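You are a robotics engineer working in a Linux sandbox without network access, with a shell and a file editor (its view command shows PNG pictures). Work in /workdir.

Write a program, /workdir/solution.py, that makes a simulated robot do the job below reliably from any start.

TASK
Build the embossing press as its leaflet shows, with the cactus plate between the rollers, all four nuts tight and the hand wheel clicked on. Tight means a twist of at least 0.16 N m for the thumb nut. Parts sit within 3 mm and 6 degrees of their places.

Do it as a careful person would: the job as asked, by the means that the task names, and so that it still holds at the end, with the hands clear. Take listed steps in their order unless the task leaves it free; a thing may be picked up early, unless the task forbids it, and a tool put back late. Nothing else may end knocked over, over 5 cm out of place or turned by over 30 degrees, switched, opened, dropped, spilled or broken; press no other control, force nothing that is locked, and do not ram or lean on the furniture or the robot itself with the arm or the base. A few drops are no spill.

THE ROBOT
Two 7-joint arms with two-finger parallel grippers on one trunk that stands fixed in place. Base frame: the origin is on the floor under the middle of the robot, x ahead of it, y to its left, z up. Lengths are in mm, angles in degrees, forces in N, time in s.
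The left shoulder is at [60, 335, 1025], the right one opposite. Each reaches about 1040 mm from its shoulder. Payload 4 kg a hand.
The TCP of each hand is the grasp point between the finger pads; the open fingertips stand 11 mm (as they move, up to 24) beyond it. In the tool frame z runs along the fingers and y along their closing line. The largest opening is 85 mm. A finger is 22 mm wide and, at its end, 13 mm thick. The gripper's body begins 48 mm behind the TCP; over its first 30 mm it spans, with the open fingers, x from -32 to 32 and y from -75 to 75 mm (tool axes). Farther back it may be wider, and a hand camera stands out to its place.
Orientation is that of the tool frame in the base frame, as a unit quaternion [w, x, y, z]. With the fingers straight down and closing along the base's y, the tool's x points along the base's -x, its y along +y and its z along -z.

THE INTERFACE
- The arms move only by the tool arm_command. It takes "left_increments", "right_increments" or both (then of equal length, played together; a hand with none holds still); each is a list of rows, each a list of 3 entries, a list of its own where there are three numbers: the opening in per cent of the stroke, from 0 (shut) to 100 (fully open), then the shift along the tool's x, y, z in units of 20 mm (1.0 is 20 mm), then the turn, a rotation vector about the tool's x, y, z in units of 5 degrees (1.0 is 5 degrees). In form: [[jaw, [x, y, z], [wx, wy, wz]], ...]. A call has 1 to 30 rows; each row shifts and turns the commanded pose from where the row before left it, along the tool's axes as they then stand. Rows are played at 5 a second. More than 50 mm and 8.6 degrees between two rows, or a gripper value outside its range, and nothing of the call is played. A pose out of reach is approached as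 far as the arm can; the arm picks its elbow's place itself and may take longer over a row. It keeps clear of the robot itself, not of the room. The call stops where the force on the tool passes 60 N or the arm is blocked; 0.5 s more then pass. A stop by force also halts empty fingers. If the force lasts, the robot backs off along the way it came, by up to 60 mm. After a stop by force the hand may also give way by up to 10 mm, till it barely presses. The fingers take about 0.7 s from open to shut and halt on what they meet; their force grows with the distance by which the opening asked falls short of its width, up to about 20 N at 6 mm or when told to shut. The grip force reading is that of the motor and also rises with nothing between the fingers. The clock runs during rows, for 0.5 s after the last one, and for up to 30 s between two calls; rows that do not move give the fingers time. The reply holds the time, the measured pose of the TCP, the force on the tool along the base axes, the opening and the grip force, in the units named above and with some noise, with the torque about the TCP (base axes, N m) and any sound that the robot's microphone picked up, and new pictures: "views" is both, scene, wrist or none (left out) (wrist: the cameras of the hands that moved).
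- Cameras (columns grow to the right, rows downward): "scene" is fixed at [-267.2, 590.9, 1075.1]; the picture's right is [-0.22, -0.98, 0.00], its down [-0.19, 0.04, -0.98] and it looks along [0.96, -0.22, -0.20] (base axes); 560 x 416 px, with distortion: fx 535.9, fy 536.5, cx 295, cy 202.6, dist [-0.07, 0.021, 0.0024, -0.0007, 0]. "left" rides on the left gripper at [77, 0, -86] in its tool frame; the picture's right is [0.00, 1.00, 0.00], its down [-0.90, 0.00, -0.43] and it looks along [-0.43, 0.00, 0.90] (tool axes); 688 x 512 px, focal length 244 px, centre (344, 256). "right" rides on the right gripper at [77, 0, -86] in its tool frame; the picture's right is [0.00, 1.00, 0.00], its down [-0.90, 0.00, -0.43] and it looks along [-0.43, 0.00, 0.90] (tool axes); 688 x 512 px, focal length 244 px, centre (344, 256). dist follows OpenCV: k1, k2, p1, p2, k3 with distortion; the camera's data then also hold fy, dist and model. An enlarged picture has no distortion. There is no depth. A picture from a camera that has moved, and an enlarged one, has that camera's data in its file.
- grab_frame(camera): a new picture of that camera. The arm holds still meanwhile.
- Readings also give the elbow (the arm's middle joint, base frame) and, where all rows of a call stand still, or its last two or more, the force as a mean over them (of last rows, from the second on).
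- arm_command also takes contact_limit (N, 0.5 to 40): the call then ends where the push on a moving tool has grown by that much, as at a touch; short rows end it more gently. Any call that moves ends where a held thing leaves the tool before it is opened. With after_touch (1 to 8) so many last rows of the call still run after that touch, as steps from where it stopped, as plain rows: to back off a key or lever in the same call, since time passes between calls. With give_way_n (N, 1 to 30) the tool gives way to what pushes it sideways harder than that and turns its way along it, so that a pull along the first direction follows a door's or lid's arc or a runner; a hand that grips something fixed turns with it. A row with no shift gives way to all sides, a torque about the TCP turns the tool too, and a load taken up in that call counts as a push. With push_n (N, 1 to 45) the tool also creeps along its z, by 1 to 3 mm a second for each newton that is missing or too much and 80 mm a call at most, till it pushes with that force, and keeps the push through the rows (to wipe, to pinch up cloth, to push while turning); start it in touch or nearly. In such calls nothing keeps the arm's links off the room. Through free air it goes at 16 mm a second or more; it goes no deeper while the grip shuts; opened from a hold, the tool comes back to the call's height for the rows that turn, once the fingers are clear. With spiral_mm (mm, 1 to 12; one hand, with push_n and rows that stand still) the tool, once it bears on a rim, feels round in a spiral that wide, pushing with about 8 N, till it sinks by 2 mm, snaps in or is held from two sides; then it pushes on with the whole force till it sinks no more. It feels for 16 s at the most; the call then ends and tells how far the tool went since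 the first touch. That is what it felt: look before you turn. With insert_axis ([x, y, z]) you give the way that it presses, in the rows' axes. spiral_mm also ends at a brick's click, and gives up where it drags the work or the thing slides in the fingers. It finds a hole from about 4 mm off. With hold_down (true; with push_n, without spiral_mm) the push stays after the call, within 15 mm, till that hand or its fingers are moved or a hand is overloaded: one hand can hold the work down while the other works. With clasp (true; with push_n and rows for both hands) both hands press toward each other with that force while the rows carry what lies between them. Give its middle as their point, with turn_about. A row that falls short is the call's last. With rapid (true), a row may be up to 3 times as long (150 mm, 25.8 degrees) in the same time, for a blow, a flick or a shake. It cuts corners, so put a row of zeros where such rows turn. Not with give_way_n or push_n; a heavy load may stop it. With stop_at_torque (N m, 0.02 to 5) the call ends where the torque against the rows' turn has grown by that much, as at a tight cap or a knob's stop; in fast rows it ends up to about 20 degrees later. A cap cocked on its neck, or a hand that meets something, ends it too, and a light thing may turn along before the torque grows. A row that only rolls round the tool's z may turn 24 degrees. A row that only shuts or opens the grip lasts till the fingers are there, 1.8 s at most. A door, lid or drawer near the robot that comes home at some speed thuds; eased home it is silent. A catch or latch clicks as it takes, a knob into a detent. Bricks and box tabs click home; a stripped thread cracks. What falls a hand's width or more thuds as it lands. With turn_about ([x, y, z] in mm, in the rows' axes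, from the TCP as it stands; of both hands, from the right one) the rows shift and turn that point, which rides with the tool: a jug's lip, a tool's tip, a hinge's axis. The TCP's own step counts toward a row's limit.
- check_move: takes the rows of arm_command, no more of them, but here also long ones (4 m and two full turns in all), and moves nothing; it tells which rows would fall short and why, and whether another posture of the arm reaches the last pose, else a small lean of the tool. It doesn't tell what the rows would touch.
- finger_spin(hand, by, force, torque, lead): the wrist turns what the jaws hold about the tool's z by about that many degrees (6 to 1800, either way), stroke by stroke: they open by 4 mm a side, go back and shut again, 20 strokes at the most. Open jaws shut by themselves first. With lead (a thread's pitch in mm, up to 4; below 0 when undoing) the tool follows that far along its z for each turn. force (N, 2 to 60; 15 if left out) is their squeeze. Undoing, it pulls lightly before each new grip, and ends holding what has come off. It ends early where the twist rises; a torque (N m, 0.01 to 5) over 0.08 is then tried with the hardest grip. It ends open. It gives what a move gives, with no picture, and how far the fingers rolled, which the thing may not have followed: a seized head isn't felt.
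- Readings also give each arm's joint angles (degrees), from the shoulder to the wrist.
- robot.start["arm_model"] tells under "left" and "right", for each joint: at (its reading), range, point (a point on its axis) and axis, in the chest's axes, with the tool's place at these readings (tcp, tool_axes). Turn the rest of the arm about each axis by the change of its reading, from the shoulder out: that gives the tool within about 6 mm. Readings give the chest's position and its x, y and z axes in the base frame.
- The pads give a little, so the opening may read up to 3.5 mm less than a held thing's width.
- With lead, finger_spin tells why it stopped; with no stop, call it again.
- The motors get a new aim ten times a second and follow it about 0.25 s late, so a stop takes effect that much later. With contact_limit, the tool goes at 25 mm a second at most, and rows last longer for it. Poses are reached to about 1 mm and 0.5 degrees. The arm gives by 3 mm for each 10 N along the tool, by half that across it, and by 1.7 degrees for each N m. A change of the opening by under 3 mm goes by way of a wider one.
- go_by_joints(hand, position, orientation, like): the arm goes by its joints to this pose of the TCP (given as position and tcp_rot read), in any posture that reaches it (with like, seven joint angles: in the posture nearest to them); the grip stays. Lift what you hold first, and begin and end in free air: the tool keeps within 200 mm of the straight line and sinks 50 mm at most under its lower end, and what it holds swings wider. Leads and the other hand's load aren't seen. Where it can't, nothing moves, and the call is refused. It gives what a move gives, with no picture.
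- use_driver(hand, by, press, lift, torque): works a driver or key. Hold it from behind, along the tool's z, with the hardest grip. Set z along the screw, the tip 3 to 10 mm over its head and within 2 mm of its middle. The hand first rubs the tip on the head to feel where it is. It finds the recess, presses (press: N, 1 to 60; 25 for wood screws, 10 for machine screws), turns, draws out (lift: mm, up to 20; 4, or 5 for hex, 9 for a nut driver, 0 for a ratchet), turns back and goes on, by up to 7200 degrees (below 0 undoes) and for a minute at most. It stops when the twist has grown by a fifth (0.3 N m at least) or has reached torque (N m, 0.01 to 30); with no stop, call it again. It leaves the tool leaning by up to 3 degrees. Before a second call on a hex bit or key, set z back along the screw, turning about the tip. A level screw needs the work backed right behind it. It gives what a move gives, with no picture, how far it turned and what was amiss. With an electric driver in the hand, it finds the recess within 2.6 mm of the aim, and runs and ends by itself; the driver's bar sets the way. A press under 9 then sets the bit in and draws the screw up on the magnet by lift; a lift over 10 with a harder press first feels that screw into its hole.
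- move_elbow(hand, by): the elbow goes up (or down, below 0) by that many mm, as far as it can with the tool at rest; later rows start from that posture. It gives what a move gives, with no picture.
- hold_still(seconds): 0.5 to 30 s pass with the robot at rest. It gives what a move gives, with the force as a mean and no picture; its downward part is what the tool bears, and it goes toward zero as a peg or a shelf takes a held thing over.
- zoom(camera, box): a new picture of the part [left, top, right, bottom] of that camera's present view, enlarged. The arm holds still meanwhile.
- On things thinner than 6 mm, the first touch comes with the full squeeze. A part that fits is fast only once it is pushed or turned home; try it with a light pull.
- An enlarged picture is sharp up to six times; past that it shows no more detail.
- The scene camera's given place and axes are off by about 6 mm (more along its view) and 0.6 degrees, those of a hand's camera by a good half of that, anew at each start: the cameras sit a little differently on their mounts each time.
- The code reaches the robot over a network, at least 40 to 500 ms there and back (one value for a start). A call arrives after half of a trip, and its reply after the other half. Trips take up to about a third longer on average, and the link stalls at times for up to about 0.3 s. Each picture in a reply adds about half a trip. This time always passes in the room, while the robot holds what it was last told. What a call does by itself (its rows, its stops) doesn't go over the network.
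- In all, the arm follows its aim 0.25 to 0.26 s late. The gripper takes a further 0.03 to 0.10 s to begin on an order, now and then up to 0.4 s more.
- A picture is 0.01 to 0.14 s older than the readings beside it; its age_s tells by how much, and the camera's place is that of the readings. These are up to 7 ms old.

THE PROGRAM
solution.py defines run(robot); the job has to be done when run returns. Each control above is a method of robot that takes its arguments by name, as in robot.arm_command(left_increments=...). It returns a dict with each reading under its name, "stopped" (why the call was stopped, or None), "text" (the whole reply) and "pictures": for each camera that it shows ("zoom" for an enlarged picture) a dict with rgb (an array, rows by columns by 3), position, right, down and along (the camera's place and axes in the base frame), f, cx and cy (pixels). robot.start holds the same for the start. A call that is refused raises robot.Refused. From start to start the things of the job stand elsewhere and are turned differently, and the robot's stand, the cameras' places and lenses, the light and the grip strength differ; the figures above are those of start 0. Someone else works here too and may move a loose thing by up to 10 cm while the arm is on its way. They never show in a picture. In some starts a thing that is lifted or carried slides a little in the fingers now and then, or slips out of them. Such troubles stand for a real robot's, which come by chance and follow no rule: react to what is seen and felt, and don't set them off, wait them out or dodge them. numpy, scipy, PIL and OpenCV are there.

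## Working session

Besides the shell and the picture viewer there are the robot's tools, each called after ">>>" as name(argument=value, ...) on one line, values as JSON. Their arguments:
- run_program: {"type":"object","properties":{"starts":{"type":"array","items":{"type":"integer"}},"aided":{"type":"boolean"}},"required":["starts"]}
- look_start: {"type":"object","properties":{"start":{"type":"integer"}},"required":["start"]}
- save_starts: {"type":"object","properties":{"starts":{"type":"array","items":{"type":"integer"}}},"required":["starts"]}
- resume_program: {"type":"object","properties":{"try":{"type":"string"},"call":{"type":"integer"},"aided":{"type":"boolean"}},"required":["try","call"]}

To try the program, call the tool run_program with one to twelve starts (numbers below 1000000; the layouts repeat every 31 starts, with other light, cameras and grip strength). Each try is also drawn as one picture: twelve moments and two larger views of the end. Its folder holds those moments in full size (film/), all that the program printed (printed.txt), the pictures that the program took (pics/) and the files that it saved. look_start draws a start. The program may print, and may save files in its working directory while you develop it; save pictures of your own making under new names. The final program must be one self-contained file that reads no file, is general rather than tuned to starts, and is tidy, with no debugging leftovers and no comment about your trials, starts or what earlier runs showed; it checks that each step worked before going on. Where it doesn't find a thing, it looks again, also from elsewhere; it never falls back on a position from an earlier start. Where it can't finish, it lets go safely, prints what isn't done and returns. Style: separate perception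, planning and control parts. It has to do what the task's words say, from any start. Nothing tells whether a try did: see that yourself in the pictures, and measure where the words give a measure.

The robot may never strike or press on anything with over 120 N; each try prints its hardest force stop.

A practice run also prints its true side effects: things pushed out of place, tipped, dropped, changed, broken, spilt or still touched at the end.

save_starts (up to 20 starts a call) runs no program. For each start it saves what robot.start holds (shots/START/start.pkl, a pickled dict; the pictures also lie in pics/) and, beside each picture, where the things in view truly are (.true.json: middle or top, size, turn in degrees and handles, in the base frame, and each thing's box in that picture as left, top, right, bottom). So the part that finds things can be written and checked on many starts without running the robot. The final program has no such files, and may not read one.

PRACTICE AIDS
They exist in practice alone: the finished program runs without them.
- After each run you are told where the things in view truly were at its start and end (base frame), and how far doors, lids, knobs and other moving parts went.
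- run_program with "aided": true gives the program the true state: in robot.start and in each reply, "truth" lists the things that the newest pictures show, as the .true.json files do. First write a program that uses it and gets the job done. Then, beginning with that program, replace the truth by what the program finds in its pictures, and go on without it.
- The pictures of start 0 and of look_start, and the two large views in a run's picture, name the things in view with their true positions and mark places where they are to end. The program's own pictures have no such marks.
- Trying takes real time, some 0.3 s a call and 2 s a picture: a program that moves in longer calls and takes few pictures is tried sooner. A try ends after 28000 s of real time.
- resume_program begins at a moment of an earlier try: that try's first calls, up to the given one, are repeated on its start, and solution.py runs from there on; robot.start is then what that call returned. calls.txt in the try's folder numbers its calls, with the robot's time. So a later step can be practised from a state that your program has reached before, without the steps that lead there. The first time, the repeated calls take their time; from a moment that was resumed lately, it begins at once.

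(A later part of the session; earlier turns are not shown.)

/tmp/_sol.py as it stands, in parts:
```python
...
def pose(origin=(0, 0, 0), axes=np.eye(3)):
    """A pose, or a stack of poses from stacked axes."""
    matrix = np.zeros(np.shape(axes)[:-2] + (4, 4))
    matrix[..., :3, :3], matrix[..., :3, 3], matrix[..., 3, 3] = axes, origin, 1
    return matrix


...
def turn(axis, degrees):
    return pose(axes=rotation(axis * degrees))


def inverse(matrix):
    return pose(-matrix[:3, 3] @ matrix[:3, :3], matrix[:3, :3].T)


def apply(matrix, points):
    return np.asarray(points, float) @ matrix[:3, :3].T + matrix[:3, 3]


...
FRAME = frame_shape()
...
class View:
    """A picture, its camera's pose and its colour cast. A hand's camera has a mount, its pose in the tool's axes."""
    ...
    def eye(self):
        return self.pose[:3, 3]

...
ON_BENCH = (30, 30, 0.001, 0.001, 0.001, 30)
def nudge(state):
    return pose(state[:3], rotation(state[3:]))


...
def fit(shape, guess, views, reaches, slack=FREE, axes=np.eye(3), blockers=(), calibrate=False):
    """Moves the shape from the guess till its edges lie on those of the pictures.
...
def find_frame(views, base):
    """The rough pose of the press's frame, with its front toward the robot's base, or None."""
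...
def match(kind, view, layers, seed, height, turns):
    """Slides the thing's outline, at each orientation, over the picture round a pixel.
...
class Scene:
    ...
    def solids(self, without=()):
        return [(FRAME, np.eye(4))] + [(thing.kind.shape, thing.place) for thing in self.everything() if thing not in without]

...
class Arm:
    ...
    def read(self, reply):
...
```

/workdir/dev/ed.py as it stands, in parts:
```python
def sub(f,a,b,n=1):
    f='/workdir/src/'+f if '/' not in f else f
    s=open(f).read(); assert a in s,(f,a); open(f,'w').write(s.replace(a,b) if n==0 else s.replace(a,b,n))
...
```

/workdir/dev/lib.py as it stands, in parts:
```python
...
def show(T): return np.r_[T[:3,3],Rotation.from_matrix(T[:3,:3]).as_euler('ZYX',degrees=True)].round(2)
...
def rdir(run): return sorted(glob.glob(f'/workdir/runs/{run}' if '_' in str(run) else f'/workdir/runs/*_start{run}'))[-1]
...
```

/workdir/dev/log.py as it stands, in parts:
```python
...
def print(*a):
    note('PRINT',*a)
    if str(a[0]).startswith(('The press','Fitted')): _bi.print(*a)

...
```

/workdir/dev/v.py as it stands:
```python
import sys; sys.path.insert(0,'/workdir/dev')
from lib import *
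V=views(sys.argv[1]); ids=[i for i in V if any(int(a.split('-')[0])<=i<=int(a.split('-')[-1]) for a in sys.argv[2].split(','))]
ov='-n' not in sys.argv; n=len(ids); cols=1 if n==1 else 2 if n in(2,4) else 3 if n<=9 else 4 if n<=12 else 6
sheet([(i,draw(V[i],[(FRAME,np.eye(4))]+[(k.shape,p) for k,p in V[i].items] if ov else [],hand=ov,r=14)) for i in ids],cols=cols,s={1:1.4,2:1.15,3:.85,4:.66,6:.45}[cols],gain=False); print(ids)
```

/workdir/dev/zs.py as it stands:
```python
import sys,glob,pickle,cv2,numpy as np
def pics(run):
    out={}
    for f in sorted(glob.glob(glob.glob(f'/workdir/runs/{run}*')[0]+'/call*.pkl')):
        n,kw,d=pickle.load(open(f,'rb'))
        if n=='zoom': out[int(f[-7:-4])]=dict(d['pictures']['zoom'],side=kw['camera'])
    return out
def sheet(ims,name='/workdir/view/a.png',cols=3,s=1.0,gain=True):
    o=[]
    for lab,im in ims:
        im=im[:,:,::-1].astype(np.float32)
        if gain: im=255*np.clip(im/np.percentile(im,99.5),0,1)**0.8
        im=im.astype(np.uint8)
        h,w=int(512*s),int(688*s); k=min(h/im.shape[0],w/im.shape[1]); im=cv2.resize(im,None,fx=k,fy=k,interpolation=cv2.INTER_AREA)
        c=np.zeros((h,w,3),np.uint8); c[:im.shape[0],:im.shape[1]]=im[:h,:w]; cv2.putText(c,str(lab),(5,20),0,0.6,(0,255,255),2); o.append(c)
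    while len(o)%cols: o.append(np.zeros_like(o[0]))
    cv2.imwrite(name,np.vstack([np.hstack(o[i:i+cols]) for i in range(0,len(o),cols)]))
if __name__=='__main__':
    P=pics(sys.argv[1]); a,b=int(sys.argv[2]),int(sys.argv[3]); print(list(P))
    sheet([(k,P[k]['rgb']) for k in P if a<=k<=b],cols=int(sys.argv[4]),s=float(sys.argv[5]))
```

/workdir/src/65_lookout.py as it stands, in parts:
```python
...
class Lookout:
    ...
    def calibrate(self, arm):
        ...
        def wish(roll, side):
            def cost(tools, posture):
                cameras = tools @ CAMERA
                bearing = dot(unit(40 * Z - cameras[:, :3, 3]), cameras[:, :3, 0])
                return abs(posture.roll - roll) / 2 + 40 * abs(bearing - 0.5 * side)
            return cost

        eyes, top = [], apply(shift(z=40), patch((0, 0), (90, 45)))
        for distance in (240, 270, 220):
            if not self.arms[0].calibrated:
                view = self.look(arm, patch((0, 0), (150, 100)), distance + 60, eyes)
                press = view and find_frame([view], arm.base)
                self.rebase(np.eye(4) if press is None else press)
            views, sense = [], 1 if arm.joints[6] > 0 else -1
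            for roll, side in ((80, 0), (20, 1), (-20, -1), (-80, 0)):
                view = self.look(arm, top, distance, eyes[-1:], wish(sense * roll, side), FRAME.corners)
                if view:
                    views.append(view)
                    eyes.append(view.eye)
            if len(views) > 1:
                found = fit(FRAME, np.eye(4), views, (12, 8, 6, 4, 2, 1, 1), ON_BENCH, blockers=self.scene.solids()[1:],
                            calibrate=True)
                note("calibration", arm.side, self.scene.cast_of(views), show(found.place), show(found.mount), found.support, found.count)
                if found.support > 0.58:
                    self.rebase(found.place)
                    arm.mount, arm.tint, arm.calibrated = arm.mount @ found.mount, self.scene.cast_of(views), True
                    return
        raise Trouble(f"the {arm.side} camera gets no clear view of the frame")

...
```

```bash
cd /workdir; grep -H calibration runs/02[4-8]_*/log.txt | sed 's/log.txt:calibration//; s/runs\///' | awk '{print $(NF-1), $0}' | sort -n | cut -c1-170 | awk 'NR<=25 || NR%5==0'; cat src/20_view.py; python3 dev/v.py 028_start160 5,7,9,11,13
```

```text
0.6425782883302987 028_start160/ right [ 0. -0.] [2.9 -3.7 -0.0 -1.4 0.0 0.0] [0.6 1.3 0.9 1.4 -0.0 -0.1] 0.6425782883302987 1398
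0.685846842692526 024_start152/ right [-2.1 3.0 0.0 -0.6 0.0 0.0] [-1.5 -2.6 -4.0 0.5 -0.3 -0.3] 0.685846842692526 1291
0.6897730628186901 026_start137/ right [-0.  0.] [2.8 -4.0 -0.0 -0.2 0.0 0.0] [1.8 3.9 -0.6 0.1 -0.0 -0.0] 0.6897730628186901 1409
0.6938405833258101 028_start169/ left [-0.   -0.03] [-1.5 1.8 -0.0 0.5 0.0 0.0] [-1.2 0.7 -12.1 -0.1 0.5 -0.4] 0.6938405833258101 1310
0.6977927793304205 024_start152/ left [0.3 0.7 -0.0 0.9 0.0 0.0] [1.8 -1.1 -3.3 -0.3 0.4 -0.6] 0.6977927793304205 1165
0.7024976655915365 028_start167/ left [-0.02  0.03] [-0.8 -5.6 -0.0 0.2 0.0 0.0] [-2.4 4.7 -2.9 -0.0 0.3 -0.4] 0.7024976655915365 1304
0.703068477990737 024_start132/ right [-3.1 1.6 0.0 -0.1 -0.0 0.0] [-3.8 -6.1 4.9 0.2 -0.1 -0.5] 0.703068477990737 1291
0.7045977088091803 027_start147/ left [-0.02  0.02] [2.2 -1.2 -0.0 0.1 0.0 0.0] [0.7 2.6 -1.4 0.1 0.4 -0.0] 0.7045977088091803 1383
0.7113609946262273 024_start158/ left [-2.3 3.9 -0.0 -0.3 -0.0 0.0] [-0.1 -2.2 -5.3 0.0 -0.2 0.2] 0.7113609946262273 1327
0.7124857768698862 028_start166/ left [ 0.   -0.02] [0.6 -2.1 -0.0 -0.1 0.0 0.0] [0.2 1.9 -4.7 -0.1 0.1 -0.6] 0.7124857768698862 1312
0.7127007936184092 026_start134/ left [-0.01  0.02] [3.8 -1.1 0.0 -0.2 0.0 0.0] [-0.5 -2.1 7.2 0.1 0.5 -0.1] 0.7127007936184092 1323
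0.7167723411340119 027_start155/ left [ 0.02 -0.07] [0.3 -3.9 0.0 0.5 -0.0 0.0] [-2.1 0.5 -2.0 -0.4 0.7 -0.9] 0.7167723411340119 1421
0.7179258332825091 028_start176/ left [ 0.07 -0.04] [-2.1 -1.1 -0.0 0.0 -0.0 0.0] [-0.9 -1.1 -1.6 -0.0 -0.2 -0.5] 0.7179258332825091 1321
0.7181054615356576 024_start130/ left [-3.1 1.2 -0.0 -0.1 0.0 0.0] [-2.3 0.3 -6.0 0.1 -0.1 -0.2] 0.7181054615356576 1312
0.7189817031058646 026_start184/ right [ 0.06 -0.1 ] [-2.6 -0.3 0.0 0.2 -0.0 0.0] [-2.4 -1.7 6.2 -0.3 -0.3 0.1] 0.7189817031058646 1319
0.7191973196374386 026_start172/ left [-0.03  0.01] [0.5 0.5 -0.0 -0.2 -0.0 0.0] [-1.4 2.0 -1.2 -0.3 0.6 0.1] 0.7191973196374386 1090
0.7213124024167551 024_start153/ right [0.4 2.5 -0.0 -0.4 -0.0 0.0] [-1.4 -0.3 -4.9 0.6 0.1 0.1] 0.7213124024167551 1286
0.7223254623036417 024_start141/ right [6.5 3.6 -0.0 -0.2 0.0 0.0] [3.9 -1.7 -3.0 0.3 0.4 0.3] 0.7223254623036417 1353
0.7233287860306428 028_start162/ right [ 0.09 -0.05] [-0.3 0.5 0.0 -0.1 -0.0 0.0] [-1.5 -1.1 -3.7 0.3 0.2 -0.5] 0.7233287860306428 1286
0.7262529145157066 027_start150/ right [-0.05  0.05] [4.3 -0.2 0.0 -0.4 -0.0 0.0] [3.6 -2.3 1.4 0.5 -0.3 -0.3] 0.7262529145157066 1312
0.726650049915862 027_start150/ left [-0.08  0.07] [1.0 -0.0 -0.0 0.9 0.0 0.0] [0.2 -3.0 0.0 -0.3 0.2 -0.4] 0.726650049915862 1163
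0.7290934967737187 024_start129/ right [2.2 -4.2 -0.0 -0.5 0.0 0.0] [2.5 3.8 0.2 0.4 -0.1 0.0] 0.7290934967737187 1402
0.7309592325721582 027_start145/ left [ 0.06 -0.03] [-3.1 -0.1 -0.0 -0.0 0.0 0.0] [-2.8 -0.2 -1.0 0.2 0.0 -0.0] 0.7309592325721582 1323
0.732404754749031 027_start146/ left [ 0.01 -0.05] [-2.1 -3.9 0.0 -0.6 -0.0 0.0] [-3.3 2.0 3.7 0.6 -0.4 0.1] 0.732404754749031 1349
0.7324338048621742 024_start129/ left [-0.0 -0.1 -0.0 0.4 0.0 -0.0] [-1.8 -0.5 -0.3 -0.2 0.2 -0.1] 0.7324338048621742 1156
0.7382062325044052 024_start154/ right [2.6 1.9 0.0 -0.3 -0.0 -0.0] [1.3 -3.7 2.4 0.6 -0.2 -0.1] 0.7382062325044052 1288
0.7447092073609889 024_start124/ left [0.0 -1.6 -0.0 -0.3 0.0 0.0] [1.8 2.2 -0.9 -0.1 -0.6 0.1] 0.7447092073609889 1376
0.7478233571725018 024_start144/ right [-1.0 4.4 -0.0 -0.5 -0.0 0.0] [-2.4 -3.7 -5.7 0.6 0.1 -0.1] 0.7478233571725018 1346
0.7540497666154473 027_start149/ left [-0.01  0.  ] [1.0 -1.7 0.0 -0.2 0.0 0.0] [0.8 0.4 -2.0 0.3 -0.1 -0.6] 0.7540497666154473 1314
0.7595331117545806 027_start155/ right [ 0.07 -0.05] [0.1 0.3 -0.0 -0.4 0.0 0.0] [1.3 3.4 2.5 -0.4 -0.0 0.0] 0.7595331117545806 1292
0.7702588663565868 026_start163/ right [ 0.01 -0.05] [-3.1 1.0 0.0 -0.2 -0.0 -0.0] [-1.3 -0.2 2.0 0.2 -0.4 0.3] 0.7702588663565868 1285
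0.7889897291851757 024_start131/ left [-0.2 0.3 -0.0 0.1 0.0 0.0] [2.2 -1.2 -2.4 0.2 0.1 -0.9] 0.7889897291851757 543


# ======================================================================================
# Perception: pictures and model fitting
# ======================================================================================

class View:
    """A picture, its camera's pose and its colour cast. A hand's camera has a mount, its pose in the tool's axes."""

    def __init__(self, picture, camera, mount=None, gap=FULL_GAP, tint=np.zeros(2)):
        self.pose, self.mount, self.gap, self.tint = camera, mount, gap, tint
        self.focal = float(picture["f"])
        self.centre = np.array([picture["cx"], picture["cy"]]) - 0.5
        self.rgb = np.asarray(picture["rgb"])
        self.size = np.array(self.rgb.shape[1::-1])
        if "dist" in picture:
            lens = np.array([[self.focal, 0, self.centre[0]], [0, self.focal, self.centre[1]], [0, 0, 1]])
            self.rgb = cv2.undistort(self.rgb, lens, np.array(picture["dist"], float))
        self.colours = None

    @property
    def eye(self):
        return self.pose[:3, 3]

    def log(self):
        return cv2.GaussianBlur(np.log(self.rgb.astype(np.float32) + 10), (0, 0), 0.9)

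    def project(self, points):
        local = apply(inverse(self.pose), points)
        return local[..., :2] / np.maximum(local[..., 2:], 1.0) * self.focal + self.centre

    def pixel_size(self, point):
        return (point - self.eye) @ self.pose[:3, 2] / self.focal

    @property
    def bench_pixel(self):
        """The size of a pixel on the bench, in the middle of the picture."""
        return self.pixel_size(self.cast(self.size / 2, 0))

    def slide(self, point, height):
        """The point at a height over the bench that the camera sees in the same place as this one."""
        return self.cast(self.project(point), height)

    def cast(self, pixels, height):
        """Where the rays through the pixels meet a level plane."""
        flat = (np.asarray(pixels, float) - self.centre) / self.focal
        rays = np.concatenate([flat, np.ones_like(flat[..., :1])], -1) @ self.pose[:3, :3].T
        return self.eye + rays * (height - self.eye[2]) / np.minimum(rays[..., 2:], -1e-3)

    def sample(self, image, points, outside=0.0):
        pixels = self.project(points).astype(np.float32)
        rows = pixels.reshape(len(pixels), -1, 2)
        values = cv2.remap(image, rows, None, cv2.INTER_LINEAR, borderValue=(outside,) * 3)
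        return values.reshape(pixels.shape[:-1] + image.shape[2:])

    def outline(self, shape, place, colour=None):
        """The shape's pieces, of one colour or all, as polygons in the picture."""
        polygons = []
        for corners, own in zip(shape.pieces, shape.colours):
            if colour in (None, own):
                pixels = np.clip(self.project(apply(place, corners)), -9000, 9000)
                polygons.append(cv2.convexHull(pixels.astype(np.float32))[:, 0])
        return polygons

    def clear(self):
        """1 where the picture shows the room and 0 where it shows the hand itself."""
        if self.mount is None:
            return np.ones(self.size[::-1], np.float32)
        hand = covered(self, [(hand_shape(round(self.gap)), self.pose @ inverse(self.mount))])
        reach = 2 * round(self.focal * 0.012) + 1
        return 1 - cv2.dilate(hand, np.ones((reach, reach), np.uint8))


def paint(polygons, size, origin=0.0):
    image = np.zeros(size[::-1], np.uint8)
    for polygon in polygons:
        cv2.fillConvexPoly(image, np.round((polygon - origin) * 8).astype(np.int32), 1, cv2.LINE_8, 3)
    return image.astype(np.float32)


def covered(view, solids):
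    """1 where the view shows one of the solids, given as pairs of a shape and a pose."""
    return paint([polygon for shape, place in solids for polygon in view.outline(shape, place)], view.size)


SEARCH = np.linspace(-1, 1, 41)


def edge_candidates(view, shape, place, reach, blockers):
    """Looks for the picture's edges across each of the shape's, within reach.

    Gives the shape's edge points, the directions across them and, for each step of the search, the
    offset in mm of the edge found there and its clarity, which is 0 where there is none.
    """
    points, tangents = shape.edges(apply(inverse(place), view.eye))
    points, tangents = apply(place, points), tangents @ place[:3, :3].T
    across = np.cross(tangents, unit(points - view.eye))
    keep = np.linalg.norm(across, axis=1) > 0.25
    if keep.any():
        keep &= view.sample(view.clear, points) > 0.99
    for other, other_place in blockers:
        local = inverse(other_place)
        keep &= ~other.hides(apply(local, points), apply(local, view.eye), margin=0.3)
    points, tangents, across = points[keep], tangents[keep], unit(across[keep])
    if not len(points):
        return points, across, *np.zeros((2, 0, len(SEARCH)))

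    pixel = max(view.pixel_size(place[:3, 3]), 0.12)
    step = max(reach, 4 * pixel) * (SEARCH[1] - SEARCH[0])
    span = max(1, round(1.2 * pixel / step))
    steps = np.arange(-21 - span, 22 + span) * step
    sideways = np.array([-1, 0, 1]) * min(2 * pixel, shape.spacing / 3)
    grid = (points[:, None, None] + steps[None, :, None, None] * across[:, None, None]
            + sideways[None, None, :, None] * tangents[:, None, None])
    profile = view.sample(view.log, grid, np.nan).mean(2)
    contrast = np.nan_to_num(np.linalg.norm(profile[:, 2 * span:] - profile[:, :-2 * span], axis=2))
    before, top, after = contrast[:, :-2], contrast[:, 1:-1], contrast[:, 2:]
    offsets = steps[span + 1:-span - 1] + step * np.clip((before - after) / (2 * (before - 2 * top + after) - 1e-9), -1, 1)
    strength = np.maximum(top - 0.04, 0) * ((top > before) & (top >= after))
    return points, across, offsets, strength / (strength + 0.2)


@dataclass
class Fit:
    place: np.ndarray
    support: float
    count: int
    mount: np.ndarray


READING_SLACK = np.array([0.6, 0.6, 0.6, 0.08, 0.08, 0.08])
MOUNT_SLACK = np.array([3.0, 3.0, 4.0, 0.7, 0.7, 0.7])
FREE = (30, 30, 30, 30, 30, 30)
LEVEL = (30, 30, 0.2, 0.2, 0.2, 30)
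ON_BENCH = (30, 30, 0.001, 0.001, 0.001, 30)


def nudge(state):
    return pose(state[:3], rotation(state[3:]))


def likelihoods(offsets, clarity, expected, width):
    return clarity * np.exp(-0.5 * ((offsets - expected[:, None]) / width[:, None]) ** 2)


def vote(rows, offsets, clarity, slack, reach, noise):
    """The shift of the shape, within reach and slack, that brings most of its edges onto the picture's."""
    width = np.maximum(reach / 8, noise)
    stations = np.linspace(-reach, reach, 17)
    table = np.array([likelihoods(offsets, clarity, np.full(len(rows), s), width).max(1) for s in stations])
    trials = np.array(list(itertools.product(*[stations[2:-2] if s > reach / 2 else [0.0] for s in slack[:3]])))
    expected = np.round(trials @ rows[:, :3].T * 8 / reach).astype(int) + 8
    votes = table[np.clip(expected, 0, 16), np.arange(len(rows))].sum(1)
    return trials[(votes * (1 - 0.05 * np.linalg.norm(trials, axis=1) / reach)).argmax()]


def fit(shape, guess, views, reaches, slack=FREE, axes=np.eye(3), blockers=(), calibrate=False):
    """Moves the shape from the guess till its edges lie on those of the pictures.

    The slack tells how far, in mm and degrees along the given axes, the guess may be off. With
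    several views each camera's pose may give within the noise of its reading; with calibrate, the
    seat of the camera on its mount is found too. The support is the share of edges that were found.
    """
    def jacobian(points, across, origin, frame):
        return np.hstack([across @ frame, np.radians(np.cross(points - origin, across) @ frame)])

    def placed():
        return pose(guess[:3, 3] + axes @ state[0, :3], rotation(axes @ state[0, 3:]) @ guess[:3, :3])

    slacks = np.array([slack, MOUNT_SLACK if calibrate else [1e-3] * 6]
                      + [READING_SLACK if len(views) > 1 else [1e-3] * 6] * len(views), float)
    stiffness, state = slacks.ravel() ** -2, np.zeros(slacks.shape)
    support, count = 0.0, 0
    for stage, reach in enumerate(reaches):
        place, terms = placed(), []
        for k, view in enumerate(views):
            recorded = view.pose
            view.pose = recorded @ nudge(state[1] + state[2 + k])
            points, across, offsets, clarity = edge_candidates(view, shape, place, reach, blockers)
            rows = np.zeros((len(points), *state.shape))
            rows[:, 0] = jacobian(points, across, place[:3, 3], axes)
            rows[:, 1] = rows[:, 2 + k] = -jacobian(points, across, view.eye, view.pose[:3, :3])
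            noise = np.full(len(points), max(0.35, 0.8 * view.pixel_size(place[:3, 3])))
            terms.append((rows.reshape(len(points), state.size), offsets, clarity, noise))
            view.pose = recorded
        rows, offsets, clarity, noise = (np.concatenate(column) for column in zip(*terms))
        step, count = np.zeros(state.size), len(rows)
        if stage == 0 and reach > 2 and count:
            step[:3] = vote(rows, offsets, clarity, slack, reach, noise)
        for share in (0.35, 0.3, 0.25, 0.2, 0.15, 0.12):
            width = np.maximum(share * reach, noise)
            shares = likelihoods(offsets, clarity ** 2, rows @ step, width)
            total = shares.sum(1) + 1e-9
            weights = total / (total + 0.05) / width ** 2
            step = np.linalg.solve(rows.T @ (rows * weights[:, None]) + np.diag(stiffness),
                                   rows.T @ (weights * (shares * offsets).sum(1) / total) - stiffness * state.ravel())
        state += step.reshape(state.shape)
        found = likelihoods(offsets, np.minimum(3 * clarity, 1), rows @ step, 1.3 * noise)
        support = found.max(1, initial=0).sum() / (count + 3)
    return Fit(placed(), float(support), count, nudge(state[1]))


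def teal_pixels(view):
    red, green, blue = np.moveaxis(view.log, 2, 0)
    return ((green - red > 0.22) & (blue - red > 0.15) & (green - blue > -0.15)).astype(np.float32)


def find_frame(views, base):
    """The rough pose of the press's frame, with its front toward the robot's base, or None."""
    cell = 5.0
    xs, ys = np.meshgrid(np.arange(100, 1150, cell), np.arange(-900, 900, cell), indexing="ij")
    layers = []
    for height in (8, 35):
        points = apply(base, np.stack([xs, ys, np.full_like(xs, BENCH_HEIGHT + height)], -1))
        teal = sum(view.sample(teal_pixels(view) * view.clear, points) for view in views)
        seen = sum(view.sample(view.clear, points) for view in views)
        layers.append(((teal - 2 * (seen - teal)) / np.maximum(seen, 1.5)).astype(np.float32))
    u, v = (np.indices((51, 51)) - 25) * cell
    best = (0.25, None)
    for yaw in range(0, 180, 3):
        x, y = abs(rotation(-yaw * Z)[:2, :2] @ [u.ravel(), v.ravel()]).reshape(2, 51, 51)
        sections = [(x < 100) & (y < 50), (x > 36) & (x < 80) & (y < 14) | (x > 10) & (x < 42) & (abs(y - 40) < 6)]
        score = sum(share * cv2.filter2D(layer, -1, section / section.sum())
                    for share, layer, section in zip((0.7, 0.3), layers, sections))
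        peak = np.unravel_index(score.argmax(), score.shape)
        if score[peak] > best[0]:
            best = (score[peak], shift(xs[peak], ys[peak], BENCH_HEIGHT) @ turn(Z, yaw))
    place = best[1]
    if place is None:
        return None
    if place[:2, 1] @ place[:2, 3] < 0:
        place = place @ turn(Z, 180)
    fits = [fit(FRAME, base @ place @ turn(Z, yaw), [view], (10, 5, 3, 2), ON_BENCH) for yaw in (-3, 0, 3) for view in views]
    return max(fits, key=lambda found: found.support * min(found.count, 300)).place


PRESS_SLACK = (2.5, 2.5, 0.6, 0.1, 0.1, 0.4)
SEAT_SLACK = (2, 2, 1, 2, 2, 2)
JUST_TAKEN = (2.5, 0.6, 0.7, 0.7, 0.5, 0.7)
CARRIED = (0.5, 0.3, 0.5, 0.3, 0.3, 0.3)
SLID = (2.0, 0.4, 12.0, 0.7, 8.0, 0.7)


def find_in_hand(shape, tool, hold, view, slack, blockers):
    """Fits a held thing near its hold, its pose in the tool's axes, or else where it may have slid or swung to."""
    guess, closing = tool @ hold, tool[:3, 1]
    axes = pointing(unit(closing * closing[2] - Z), tool[:3, 0])
    best = fit(shape, guess, [view], (2.5, 1.5, 1), slack, tool[:3, :3], blockers)
    sunk = np.clip((best.place - guess)[:3, 3] @ axes[:, 2], 0, 2.4)
    if best.support > 0.8 and sunk < 1.2:
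        return best
    pads = tool @ shift(z=fingertip(view.gap) - 8)
    slid = [fit(shape, pads @ turn(Y, a) @ inverse(pads) @ guess, [view], (12, 6, 3, 1.5, 1), SLID, axes, blockers)
            for a in (0, -7, 7, -15, 15, -25, 25)]
    slid = max(slid, key=lambda found: found.support * min(found.count, best.count))
    note("   slid", show(inverse(guess) @ slid.place), slid.support, slid.count, "firm", best.support, best.count)
    gain = slid.support * min(slid.count, best.count) - (best.support + 0.12 - 0.05 * sunk) * best.count
    return slid if gain > 0 and slid.count > 20 else best
[5, 7, 9, 11, 13]
```

View /workdir/view/a.png

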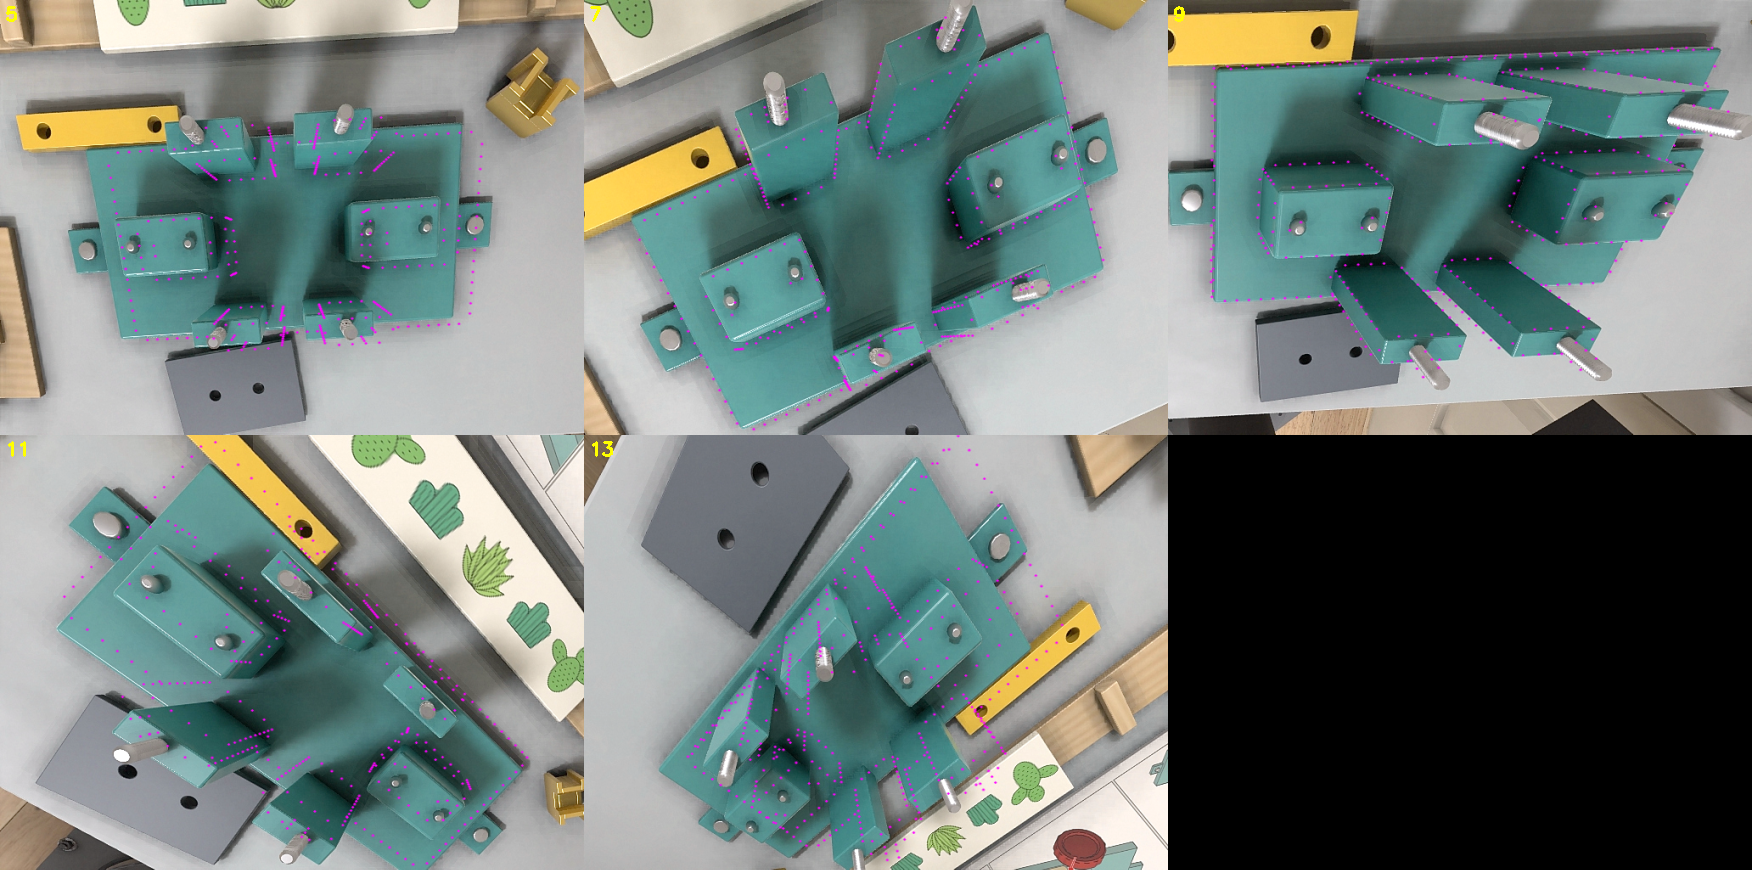

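```bash
cd /workdir; cat dev/lib.py; cat dev/ed.py; cat dev/build.py; ls dev; ls runs/028_start160 | head -30
```

```text
import glob,sys,pickle,json,os,time
_src=''.join(open(f).read() for f in sorted(glob.glob('/workdir/src/*.py')))
open('/tmp/_sol.py','w').write(_src)
exec(compile(_src,'/tmp/_sol.py','exec'))
sys.path.insert(0,'/workdir/dev')
from zs import sheet
np.set_printoptions(precision=2,suppress=True,linewidth=170)
def qpose(d,s):
    q=d[s+'_tcp_rot']; return pose(d[s+'_position'],Rotation.from_quat([*q[1:],q[0]]).as_matrix())
def given(p): return pose(p['position'],Rotation.from_matrix(np.array([p[k] for k in ('right','down','along')]).T).as_matrix())
def bright(rgb):
    im=rgb.astype(np.float32); return np.ascontiguousarray((255*np.clip(im/np.percentile(im,99.5),0,1)**.8).astype(np.uint8))
def draw(view,items,im=None,hand=False,col=(255,0,255),r=12):
    im=bright(view.rgb) if im is None else im
    for shape,place in items:
        P,_=shape.edges(apply(inverse(place),view.eye))
        for u in view.project(apply(place,P)):
            if abs(u).max()<3000: cv2.circle(im,tuple(np.round(u*16).astype(int).tolist()),r,col,-1,cv2.LINE_AA,4)
    if hand:
        c,_=cv2.findContours((view.clear<.5).astype(np.uint8),cv2.RETR_LIST,cv2.CHAIN_APPROX_NONE); cv2.drawContours(im,c,-1,(0,255,0),1)
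    return im
def show(T): return np.r_[T[:3,3],Rotation.from_matrix(T[:3,:3]).as_euler('ZYX',degrees=True)].round(2)
def truth(s):
    th={}
    for c in ['scene','left','right']:
        for t in json.load(open(f'/workdir/shots/{s%31}/pics/000_{c}.true.json'))['things']:
            th[(t['name'],tuple(t.get('centre',t.get('top',[]))))]=t
    return th
def note(*a): pass
def rdir(run): return sorted(glob.glob(f'/workdir/runs/{run}' if '_' in str(run) else f'/workdir/runs/*_start{run}'))[-1]
def calls(run):
    out={}
    for f in sorted(glob.glob(rdir(run)+'/call*.pkl')):
        n,kw,d=pickle.load(open(f,'rb'))
        for p in (d.get('pictures') or {}).values():
            if p['rgb'].ndim<3: p['rgb']=cv2.imdecode(p['rgb'],1)
        out[int(f.split('call')[-1][:-4])]=(n,kw,d)
    return out
def old_views(run,F,mounts={}):
    out={}
    for i,(n,kw,d) in calls(run).items():
        if 'left_position' in d: last=d
        if n in('zoom','grab_frame') and kw['camera']!='scene':
            s=kw['camera']; p=list(d['pictures'].values())[0]; m=mounts.get(s,np.eye(4)); out[i]=View(p,inverse(F)@given(p)@m,CAMERA@m,last[s+'_finger_gap'])
    return out
def views(run):
    out={}
    for f in sorted(glob.glob(rdir(run)+'/view*.pkl')):
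        p,cam,mount,gap,items=pickle.load(open(f,'rb')); p['rgb']=cv2.imdecode(p['rgb'],1); v=View(p,cam,mount,gap,p.get('tint',np.zeros(2)))
        K={k.name:k for k in PARTS+[LEAFLET,BOARD]}; v.items=[(K[n],P) for n,P in items]; out[int(f.split('view')[-1][:-4])]=v
    return out
exec('def _state('+open('/workdir/dev/log.py').read().split('def _state(')[1])
class Dummy: _n=0
def state(run,n=None):
    fs=sorted(glob.glob(rdir(run)+'/state*.pkl'),key=lambda f:int(f.split('state')[-1][:-4])); f=fs[-1] if n is None else [f for f in fs if int(f.split('state')[-1][:-4])<=n][-1]
    return restore(Dummy(),pickle.load(open(f,'rb')))
def crop(v,p,r,n=360,items=(),gam=.6):
    p=np.array(p,float); c=v.project(p[None])[0]; s=n/2/(r/v.pixel_size(p))
    M=np.array([[s,0,n/2-s*c[0]],[0,s,n/2-s*c[1]]]); im=(255*np.clip(v.rgb/np.percentile(v.rgb,92),0,1)**gam).astype(np.uint8)
    im=cv2.warpAffine(im,M,(n,n),flags=cv2.INTER_CUBIC)
    for shape,place in items:
        P,_=shape.edges(apply(inverse(place),v.eye))
        for u in v.project(apply(place,P))@M[:,:2].T+M[:,2]:
            if abs(u).max()<3000: cv2.circle(im,tuple(np.round(u*16).astype(int).tolist()),20,(255,0,255),-1,cv2.LINE_AA,4)
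    return im
def grid(ims,cols=4):
    n=max(im.shape[0] for _,im in ims); m=max(im.shape[1] for _,im in ims); out=np.zeros((-(-len(ims)//cols)*n,min(cols,len(ims))*m,3),np.uint8)
    for k,(t,im) in enumerate(ims):
        im=im.copy(); cv2.putText(im,str(t),(3,14),0,.5,(255,255,0),1); out[k//cols*n:,k%cols*m:][:im.shape[0],:im.shape[1]]=im
    cv2.imwrite('/workdir/view/a.png',out[...,::-1])
def sees(v,p,m=20):
    p=np.array(p,float); c=v.project(p[None])[0]; return v.pixel_size(p)>0 and (c>m).all() and (c<v.size-m).all() and v.sample(v.clear,p[None])[0]>.9
def base_of(run,V=None,C=None,side=None):
    V=V or views(run); C=C or calls(run); out=[]
    for i in sorted(V)[-8:]:
        s=C[i][1]['camera']; d=next(C[j][2] for j in range(i,0,-1) if 'left_position' in C[j][2]); out.append(V[i].pose@inverse(V[i].mount)@inverse(qpose(d,s)))
    return pose(np.mean([o[:3,3] for o in out],0),Rotation.from_matrix([o[:3,:3] for o in out]).mean().as_matrix())
def sub(f,a,b,n=1):
    f='/workdir/src/'+f if '/' not in f else f
    s=open(f).read(); assert a in s,(f,a); open(f,'w').write(s.replace(a,b) if n==0 else s.replace(a,b,n))
def span(f,a,b,new):
    f='/workdir/src/'+f
    s=open(f).read(); i=s.index(a); j=len(s) if b is None else s.index(b,i); open(f,'w').write(s[:i]+new+s[j:])
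G,M,V,S,P,R,A,L,J='00_geometry.py 10_models.py 20_view.py 30_scene.py 40_planning.py 50_grips.py 60_arm.py 65_lookout.py 70_job.py'.split()
import glob,sys,re
src=''.join(open(f).read() for f in sorted(glob.glob('/workdir/src/*.py')))
if sys.argv[1:]==['final']:
    src=''.join(l for l in src.splitlines(True) if not l.lstrip().startswith('note('))
else:
    for f in sys.argv[1:]: src+='\n\n'+open(f).read()
    src+=open('/workdir/dev/log.py').read()
open('/workdir/solution.py','w').write(src); compile(src,'solution.py','exec'); print(len(src.splitlines()),'lines')
base.py
build.py
cal12.pkl
drops.py
dropstat.py
ed.py
evalplan.py
evalscene.py
frames.pkl
grips.py
l.sh
lib.py
log.py
map.py
meas.py
ov.py
plan.py
refused.py
resume.py
s.py
sheet.py
stress.py
v.py
why.py
why2.py
zs.py
call000.pkl
call001.pkl
call002.pkl
call003.pkl
call004.pkl
call005.pkl
call006.pkl
call007.pkl
call008.pkl
call009.pkl
call010.pkl
call011.pkl
call012.pkl
call013.pkl
call014.pkl
call015.pkl
call016.pkl
call017.pkl
call018.pkl
call019.pkl
call020.pkl
call021.pkl
call022.pkl
call023.pkl
call024.pkl
call025.pkl
call026.pkl
call027.pkl
call028.pkl
call029.pkl
```

```bash
cd /workdir; cat > dev/cal.py <<'EOF'
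import re
exec(open('/workdir/dev/lib.py').read())
def calsets(run):
    log=open(rdir(run)+'/log.txt').read().split('\n'); ids=[]; out=[]
    for l in log:
        m=re.match(r'#(\d+) zoom',l)
        if m: ids.append(int(m[1]))
        if l.startswith('calibration'): out.append((ids[-4:],l))
    return out
def load(run,ids):
    out=[]
    for i in ids:
        p,cam,mount,gap,items=pickle.load(open(rdir(run)+f'/view{i:03d}.pkl','rb')); p['rgb']=cv2.imdecode(p['rgb'],1); out.append(View(p,cam,mount,gap))
    return out
if __name__=='__main__':
  for run in sys.argv[1:]:
    for ids,l in calsets(run)[:1]:
        V=load(run,ids); print(run,l)
        for v in V:
            P=find_frame([v],None) if 0 else max((fit(FRAME,turn(Z,y),[v],(24,12,6,3,2,1),ON_BENCH) for y in (-3,0,3)),key=lambda f:f.support)
            print('  single',show(P.place),round(P.support,2),P.count, show(v.pose))
        for reaches in ((12,8,6,4,2,1,1),(24,16,12,8,6,4,2,1,1),(12,12,8,8,6,6,4,4,2,2,1,1)):
            f=fit(FRAME,np.eye(4),V,reaches,ON_BENCH,calibrate=True); print('  ',reaches,show(f.place),show(f.mount),round(f.support,3))
EOF
export OMP_NUM_THREADS=1 OPENBLAS_NUM_THREADS=1; python3 dev/cal.py 028_start160 028_start169 026_start137 024_start152
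```

```text
028_start160 calibration right [ 0. -0.] [2.9 -3.7 -0.0 -1.4 0.0 0.0] [0.6 1.3 0.9 1.4 -0.0 -0.1] 0.6425782883302987 1398
  single [ 0.77  2.35  0.   -0.44  0.    0.  ] 0.71 288 [-44.71 -24.87 274.4  -22.82  -7.39 161.47]
  single [ 0.98 -0.29  0.   -0.08  0.   -0.  ] 0.7 410 [-123.45   70.33  233.65   -1.81   -2.52  144.34]
  single [ 3.88 -8.02 -0.    0.34 -0.   -0.  ] 0.67 333 [ 24.33  41.92 273.79  47.22 -17.26 159.75]
  single [17.01 -6.76  0.   -0.24 -0.   -0.  ] 0.74 379 [-47.34 -85.16 258.92 137.17  -5.67 136.63]
   (12, 8, 6, 4, 2, 1, 1) [ 2.84 -3.7  -0.   -1.35  0.    0.  ] [ 0.53  1.29  0.87  1.34  0.   -0.08] 0.649
   (24, 16, 12, 8, 6, 4, 2, 1, 1) [10.02 -0.64 -0.   -0.06  0.    0.  ] [ 7.08 -0.32  1.07  0.17  0.55  0.16] 0.756
   (12, 12, 8, 8, 6, 6, 4, 4, 2, 2, 1, 1) [ 2.89 -3.62 -0.   -1.37  0.    0.  ] [ 0.56  1.24  0.8   1.35  0.01 -0.08] 0.65
028_start169 calibration left [-0.   -0.03] [-1.5 1.8 -0.0 0.5 0.0 0.0] [-1.2 0.7 -12.1 -0.1 0.5 -0.4] 0.6938405833258101 1310
  single [-1.9  -0.08 -0.    0.18  0.   -0.  ] 0.53 285 [ 25.22 -42.43 272.08  16.91   2.84 163.73]
  single [-4.05  0.2  -0.   -0.99 -0.    0.  ] 0.47 370 [-84.33  49.27 256.32 -15.56   5.78 156.25]
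  single [ 0.34 -0.32  0.    0.06  0.    0.  ] 0.53 286 [ 26.59 -42.87 272.46 -37.02 -17.79 168.2 ]
  single [-0.6  -0.09 -0.    0.27  0.    0.  ] 0.51 372 [-82.84  48.06 257.02 -63.06 -20.39 172.83]
   (12, 8, 6, 4, 2, 1, 1) [-1.54  1.79 -0.    0.5   0.    0.  ] [ -1.15   0.64 -12.06  -0.14   0.53  -0.35] 0.694
   (24, 16, 12, 8, 6, 4, 2, 1, 1) [-1.53  1.77 -0.    0.49  0.    0.  ] [ -1.14   0.65 -12.07  -0.13   0.53  -0.35] 0.694
   (12, 12, 8, 8, 6, 6, 4, 4, 2, 2, 1, 1) [-1.53  1.77 -0.    0.5   0.    0.  ] [ -1.14   0.67 -12.06  -0.14   0.53  -0.35] 0.695
026_start137 calibration right [-0.  0.] [2.8 -4.0 -0.0 -0.2 0.0 0.0] [1.8 3.9 -0.6 0.1 -0.0 -0.0] 0.6897730628186901 1409
  single [ 2.59  0.38 -0.   -0.14 -0.   -0.  ] 0.68 288 [-42.33 -23.67 273.28 -22.9   -7.16 161.55]
  single [ 0.02 -1.33 -0.   -0.17 -0.    0.  ] 0.61 410 [-121.84   71.74  232.03   -1.9    -2.44  144.38]
  single [-1.12 -1.69  0.   -0.03  0.    0.  ] 0.62 335 [ 24.53  44.77 273.4   47.15 -17.16 159.8 ]
  single [ 1.93 -6.72 -0.   -0.54 -0.   -0.  ] 0.57 375 [-49.75 -84.65 257.29 137.    -5.68 136.66]
   (12, 8, 6, 4, 2, 1, 1) [ 2.75 -4.05 -0.   -0.23  0.    0.  ] [ 1.77  3.84 -0.58  0.08 -0.03 -0.01] 0.69
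   (24, 16, 12, 8, 6, 4, 2, 1, 1) [ 2.68 -4.09 -0.   -0.23  0.    0.  ] [ 1.75  3.63 -0.66  0.1  -0.03 -0.07] 0.683
   (12, 12, 8, 8, 6, 6, 4, 4, 2, 2, 1, 1) [ 2.76 -4.03 -0.   -0.23  0.    0.  ] [ 1.77  3.81 -0.63  0.08 -0.02 -0.02] 0.69
024_start152 calibration right [-2.1 3.0 0.0 -0.6 0.0 0.0] [-1.5 -2.6 -4.0 0.5 -0.3 -0.3] 0.685846842692526 1291
  single [-4.2  -0.26 -0.    0.02 -0.    0.  ] 0.66 289 [ 42.77  23.53 274.48 -62.9   -0.7  148.03]
  single [-1.71  1.06 -0.   -0.04  0.    0.  ] 0.63 370 [-83.67  47.81 258.52   1.36   8.7  148.86]
  single [ 1.94  2.27 -0.    0.04  0.    0.  ] 0.63 370 [ 86.12  48.37 258.82  27.06  -4.91 161.45]
  single [ 0.93  5.8  -0.   -0.07 -0.    0.  ] 0.66 258 [-49.1    1.05 274.52  97.08   1.4  148.13]
   (12, 8, 6, 4, 2, 1, 1) [-2.08  2.98  0.   -0.61  0.    0.  ] [-1.51 -2.55 -4.06  0.54 -0.32 -0.3 ] 0.685
   (24, 16, 12, 8, 6, 4, 2, 1, 1) [-2.1   2.98  0.   -0.62  0.    0.  ] [-1.49 -2.57 -4.09  0.54 -0.33 -0.31] 0.686
   (12, 12, 8, 8, 6, 6, 4, 4, 2, 2, 1, 1) [-2.08  2.99  0.   -0.61  0.    0.  ] [-1.5  -2.56 -4.08  0.53 -0.32 -0.3 ] 0.686
```

```bash
cd /workdir; cat > /tmp/c2.py <<'EOF'
import sys; sys.argv=sys.argv[:1]+sys.argv[1:]
__name__='x'
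exec(open('/workdir/dev/cal.py').read())
rng=np.random.default_rng(int(sys.argv[1]))
runs=sorted(os.path.basename(r) for r in glob.glob('/workdir/runs/02[678]_start*'))[int(sys.argv[1])::2]
sets=[(12,8,6,4,2,1,1),(24,16,12,8,6,4,2,1,1),(36,24,16,12,8,6,4,2,1,1)]
res=[]
for run in runs:
    cs=calsets(run)
    if not cs: continue
    ids,l=cs[0]; V=load(run,ids)
    f0=max((fit(FRAME,np.eye(4),V,r,ON_BENCH,calibrate=True) for r in sets),key=lambda f:f.support)
    true=[inverse(f0.place)@v.pose@f0.mount for v in V]
    for k in range(4):
        e=nudge(np.r_[rng.normal(0,6,2),rng.normal(0,7),rng.normal(0,.5,3)])
        for v,t in zip(V,true): v.pose=t@e
        # frame as a single first view would give it
        P=fit(FRAME,np.eye(4),[V[0]],(24,12,6,3),ON_BENCH).place
        for v in V: v.pose=inverse(P)@v.pose
        t=time.time(); fs=[fit(FRAME,np.eye(4),V,r,ON_BENCH,calibrate=True) for r in sets]; t=time.time()-t
        errs=[max(np.abs(apply(inverse(f.place)@v.pose@f.mount@inverse(tr),FRAME.corners)-FRAME.corners).max() for v,tr in zip(V,true)) for f in fs]
        b=int(np.argmax([f.support for f in fs]))
        res.append(errs+[errs[b]])
        print(run,show(e),np.round(errs,1),np.round([f.support for f in fs],2),round(f0.support,2),'BAD' if errs[b]>3.5 else '',round(t,1),flush=True)
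print((np.array(res)>3.5).mean(0))
EOF
export OMP_NUM_THREADS=1 OPENBLAS_NUM_THREADS=1; (python3 /tmp/c2.py 0 > /tmp/c2_0.txt 2>&1 & sleep 3; python3 /tmp/c2.py 1 > /tmp/c2_1.txt 2>&1; wait); tail -n 12 /tmp/c2_0.txt; tail -n 1 /tmp/c2_1.txt; grep -h BAD /tmp/c2_?.txt
```

```text
028_start167 [ 0.74 -3.89 -5.35 -0.2   0.18  0.41] [0.1 0.1 0.1] [0.7 0.7 0.7] 0.7  3.3
028_start167 [ 4.41  8.2  -7.66  0.36  0.47 -0.3 ] [0.4 0.4 0.4] [0.7 0.7 0.7] 0.7  4.3
028_start167 [ 1.36  6.97 -7.62  0.06 -0.43 -0.74] [0.3 0.3 0.3] [0.7 0.7 0.7] 0.7  4.0
028_start169 [-4.78 -2.92 -6.83  0.19 -0.5  -0.31] [0.2 0.3 0.3] [0.69 0.69 0.69] 0.69  3.8
028_start169 [ 4.77 -2.88 -1.45  0.04  0.27 -0.29] [0.2 0.2 0.1] [0.69 0.69 0.69] 0.69  3.3
028_start169 [ 9.56 -6.57  2.54  0.29 -0.18  0.22] [0.3 0.3 0.3] [0.7  0.69 0.7 ] 0.69  3.1
028_start169 [-8.63 12.71 -9.39  0.57 -0.56  0.46] [0.4 0.4 0.4] [0.69 0.7  0.69] 0.69  3.3
028_start171 [-2.31  0.95  0.37 -1.48 -0.15  0.55] [0.8 0.8 0.8] [0.74 0.75 0.75] 0.74  3.7
028_start171 [-4.56  1.1  -3.08 -0.07  0.51  0.38] [0.2 0.2 0.2] [0.74 0.74 0.74] 0.74  4.2
028_start171 [-8.94  8.3   7.58 -0.18  1.05 -0.15] [0.8 0.8 0.8] [0.75 0.75 0.75] 0.74  3.8
028_start171 [-6.82 -0.94  7.54 -0.45  0.97 -0.47] [0.2 0.2 0.2] [0.74 0.74 0.74] 0.74  3.0
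[0.28 0.06 0.01 0.01]
[0.13 0.01 0.01 0.01]
027_start150 [ -7.54  -7.09 -12.38  -0.56  -1.56  -0.47] [35.3 19.3  9.5] [0.44 0.54 0.6 ] 0.72 BAD 3.2
026_start184 [  9.14  -9.15 -17.26  -0.5    1.28   0.3 ] [50.7 52.3 34.9] [0.39 0.4  0.52] 0.72 BAD 3.9
```

```bash
cd /workdir; python3 - <<'EOF'
exec(open('dev/ed.py').read())
sub(L,"for distance in (240, 270, 220):","for distance, enough in ((240, 0.66), (270, 0.62), (220, 0.58)):")
sub(L,"""                found = fit(FRAME, np.eye(4), views, (12, 8, 6, 4, 2, 1, 1), ON_BENCH, blockers=self.scene.solids()[1:],
                            calibrate=True)
""","""                found = find_mount(views, self.scene.solids()[1:])
""")
sub(L,"if found.support > 0.58:","if found.support > enough:")
sub(V,'''PRESS_SLACK = (''','''def find_mount(views, blockers):
    """Fits the frame near the origin and the camera's seat on its mount together, searching more or less widely."""
    reaches = (48, 36, 24, 16, 12, 8, 6, 4, 2, 1, 1)
    fits = [fit(FRAME, np.eye(4), views, reaches[k:], ON_BENCH, blockers=blockers, calibrate=True) for k in (0, 1, 2, 4)]
    return max(fits, key=lambda found: found.support)


PRESS_SLACK = (''')
EOF
grep -n "PRINT" runs/028_start168/log.txt | sort -k2 | cut -d: -f2- | uniq -c | head; grep -n "PRINT" runs/028_start169/log.txt | cut -d: -f2- | sort | uniq -c; head -c 2500 runs/028_start168/log.txt
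```

```text
      1 PRINT Not done: back cap bar
      1 PRINT Not done: black roller
      1 PRINT Not done: cactus plate
      1 PRINT Not done: front cap bar
      1 PRINT Not done: hand wheel
      1 PRINT Not done: left feed table
      1 PRINT Not done: lower back block
      1 PRINT Not done: lower front block
      1 PRINT Not done: right feed table
      1 PRINT Not done: steel roller
      1 PRINT Not done: hand wheel
      1 PRINT Not done: thumb nut 4
      3 PRINT cactus plate: the fingers didn't close on the cactus plate
      1 PRINT left feed table: the feed table has left the hand
      1 PRINT steel roller: the steel roller didn't come up
     21 PRINT the left arm finds no way to its rest
     20 PRINT thumb nut 4: no camera can be brought near the thumb nut
route [-592.5 -800.3 345.0 174.7 0.0 180.0]
#1 go_by_joints {'hand': 'left'} t=7.0 r2.7 c4 [506.7, 312.0, 1087.5] F[0.2, -0.4, 0.1] T[0.04, -0.02, 0.02] gap 85.1 j7 67.8 j6 84.8 
#2 go_by_joints {'hand': 'left'} t=11.3 r4.0 c4 [299.0, 535.1, 1084.3] F[0.3, -0.4, -0.3] T[0.0, -0.04, 0.02] gap 85.1 j7 1.2 j6 80.8 
route [-3.6 -68.2 207.0 87.0 -5.6 180.0]
route [-3.7 -23.7 216.6 86.9 6.4 179.4]
route [-23.8 -104.4 189.8 88.6 -16.1 174.3]
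route [-3.7 -109.8 188.2 86.8 -17.5 -179.3]
route [-39.5 -89.4 194.8 89.1 -11.9 169.7]
route [20.0 -65.3 207.0 107.0 -5.6 -180.0]
route [-46.4 -68.2 201.7 88.3 -6.0 167.9]
route [-42.0 -46.3 208.8 87.0 -0.1 169.3]
route [-57.8 -90.2 180.7 67.9 -7.1 172.7]
route [-19.6 -65.6 186.9 46.4 -2.8 -168.3]
route [-46.8 -101.1 177.3 67.2 -9.5 178.5]
route [-56.2 -63.1 178.3 69.0 -10.0 168.8]
route [-62.4 -22.8 187.8 47.4 -2.0 168.5]
route [-33.2 -14.9 197.9 26.9 6.4 179.4]
route [-28.7 -31.6 196.3 27.5 5.1 -174.5]
route [-26.7 -68.7 169.2 90.7 -19.7 169.3]
route [-75.2 -24.2 195.6 74.3 1.1 -159.5]
route [-86.3 -36.7 187.2 75.1 -4.3 -162.5]
route [-68.6 -69.6 184.6 95.5 -6.3 -162.9]
route [-56.0 -1.0 205.3 54.6 4.6 -152.0]
route [-65.4 -53.2 192.8 94.5 -0.6 -160.8]
route [-94.5 -36.5 182.1 92.2 5.5 -171.2]
route [-89.3 -1.4 189.9 54.8 -2.4 -161.8]
route [-62.5 -107.6 162.4 117.4 -9.2 -175.0]
route [60.6 45.1 197.3 159.7 1.9 158.6]
route [85.9 -8.7 191.6 119.4 -1.3 161.3]
route [94.0 16.6 186.1 138.7 -5.1 162.7]
route [96.8 -21.4 183.6 118.3 -7.1 163.0]
route [121.7 -6.3 164.9 117.6 -6.9 175.0]
route [33.5 41.0 206.3 179.3 4.7 150.7]
route [48.1 32.6 204.6 159.4 4.5 152.8]
route [25.1 -37.8 195.6 146.5 4.5 173.4]
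route [33.2 14.9 197.9 -153.1 6.4 179.4]
route [81.5 10.3 204.7 165.2 -8.9 -168.4] [81.5 10.3 179.7 165.2 -8.9 -168.4]
route [35.8 8.5 197.8 -172.8 6.4 -178.5]
route [14.9 -7.7 201.2 -134.8 17.7 174.0]
route [52.2 -19.6 192.2 -173.3 1.6 170.4]
route [45.3 2.9 195.6 -153.5 4.5 173.4]
route [40.2 -8.2 196.8 -173.5 5.5 175.2]
route [86.2 -37.8 171.9 145.2 -15.5 -173.1]
route [-48.5 -162.5 197.4 90.9 -18.4 167.9]
route [-26.7 -62.9 237.0 67.0 -5.6 -180.0]
route [-46.6 -147.3 192.2 92.7 -26.2 167.2]
route [-23.4 -144.5 198.5 114.0 -20.5 160.7]
route [-3.6 -68.2 237.0 87.0 -5.6 180.0]
route [-77.5 -155.7 193.5 68.2 -21.3 176.7]
route [-2.9 -6.0 234.7 87.0 -1.6 179.4]
route [-3.2 -104.5 223.4 64.8 -12.6 -170.1]
route [-14.2 -68.7 216.2 46.4 -2.8 -168.3]
route [-63.2 -93.3 210.0 67.9 -7.1 172.7]
route [-49.9 -106.5 206.6 67.2 -9.5 178.5
```

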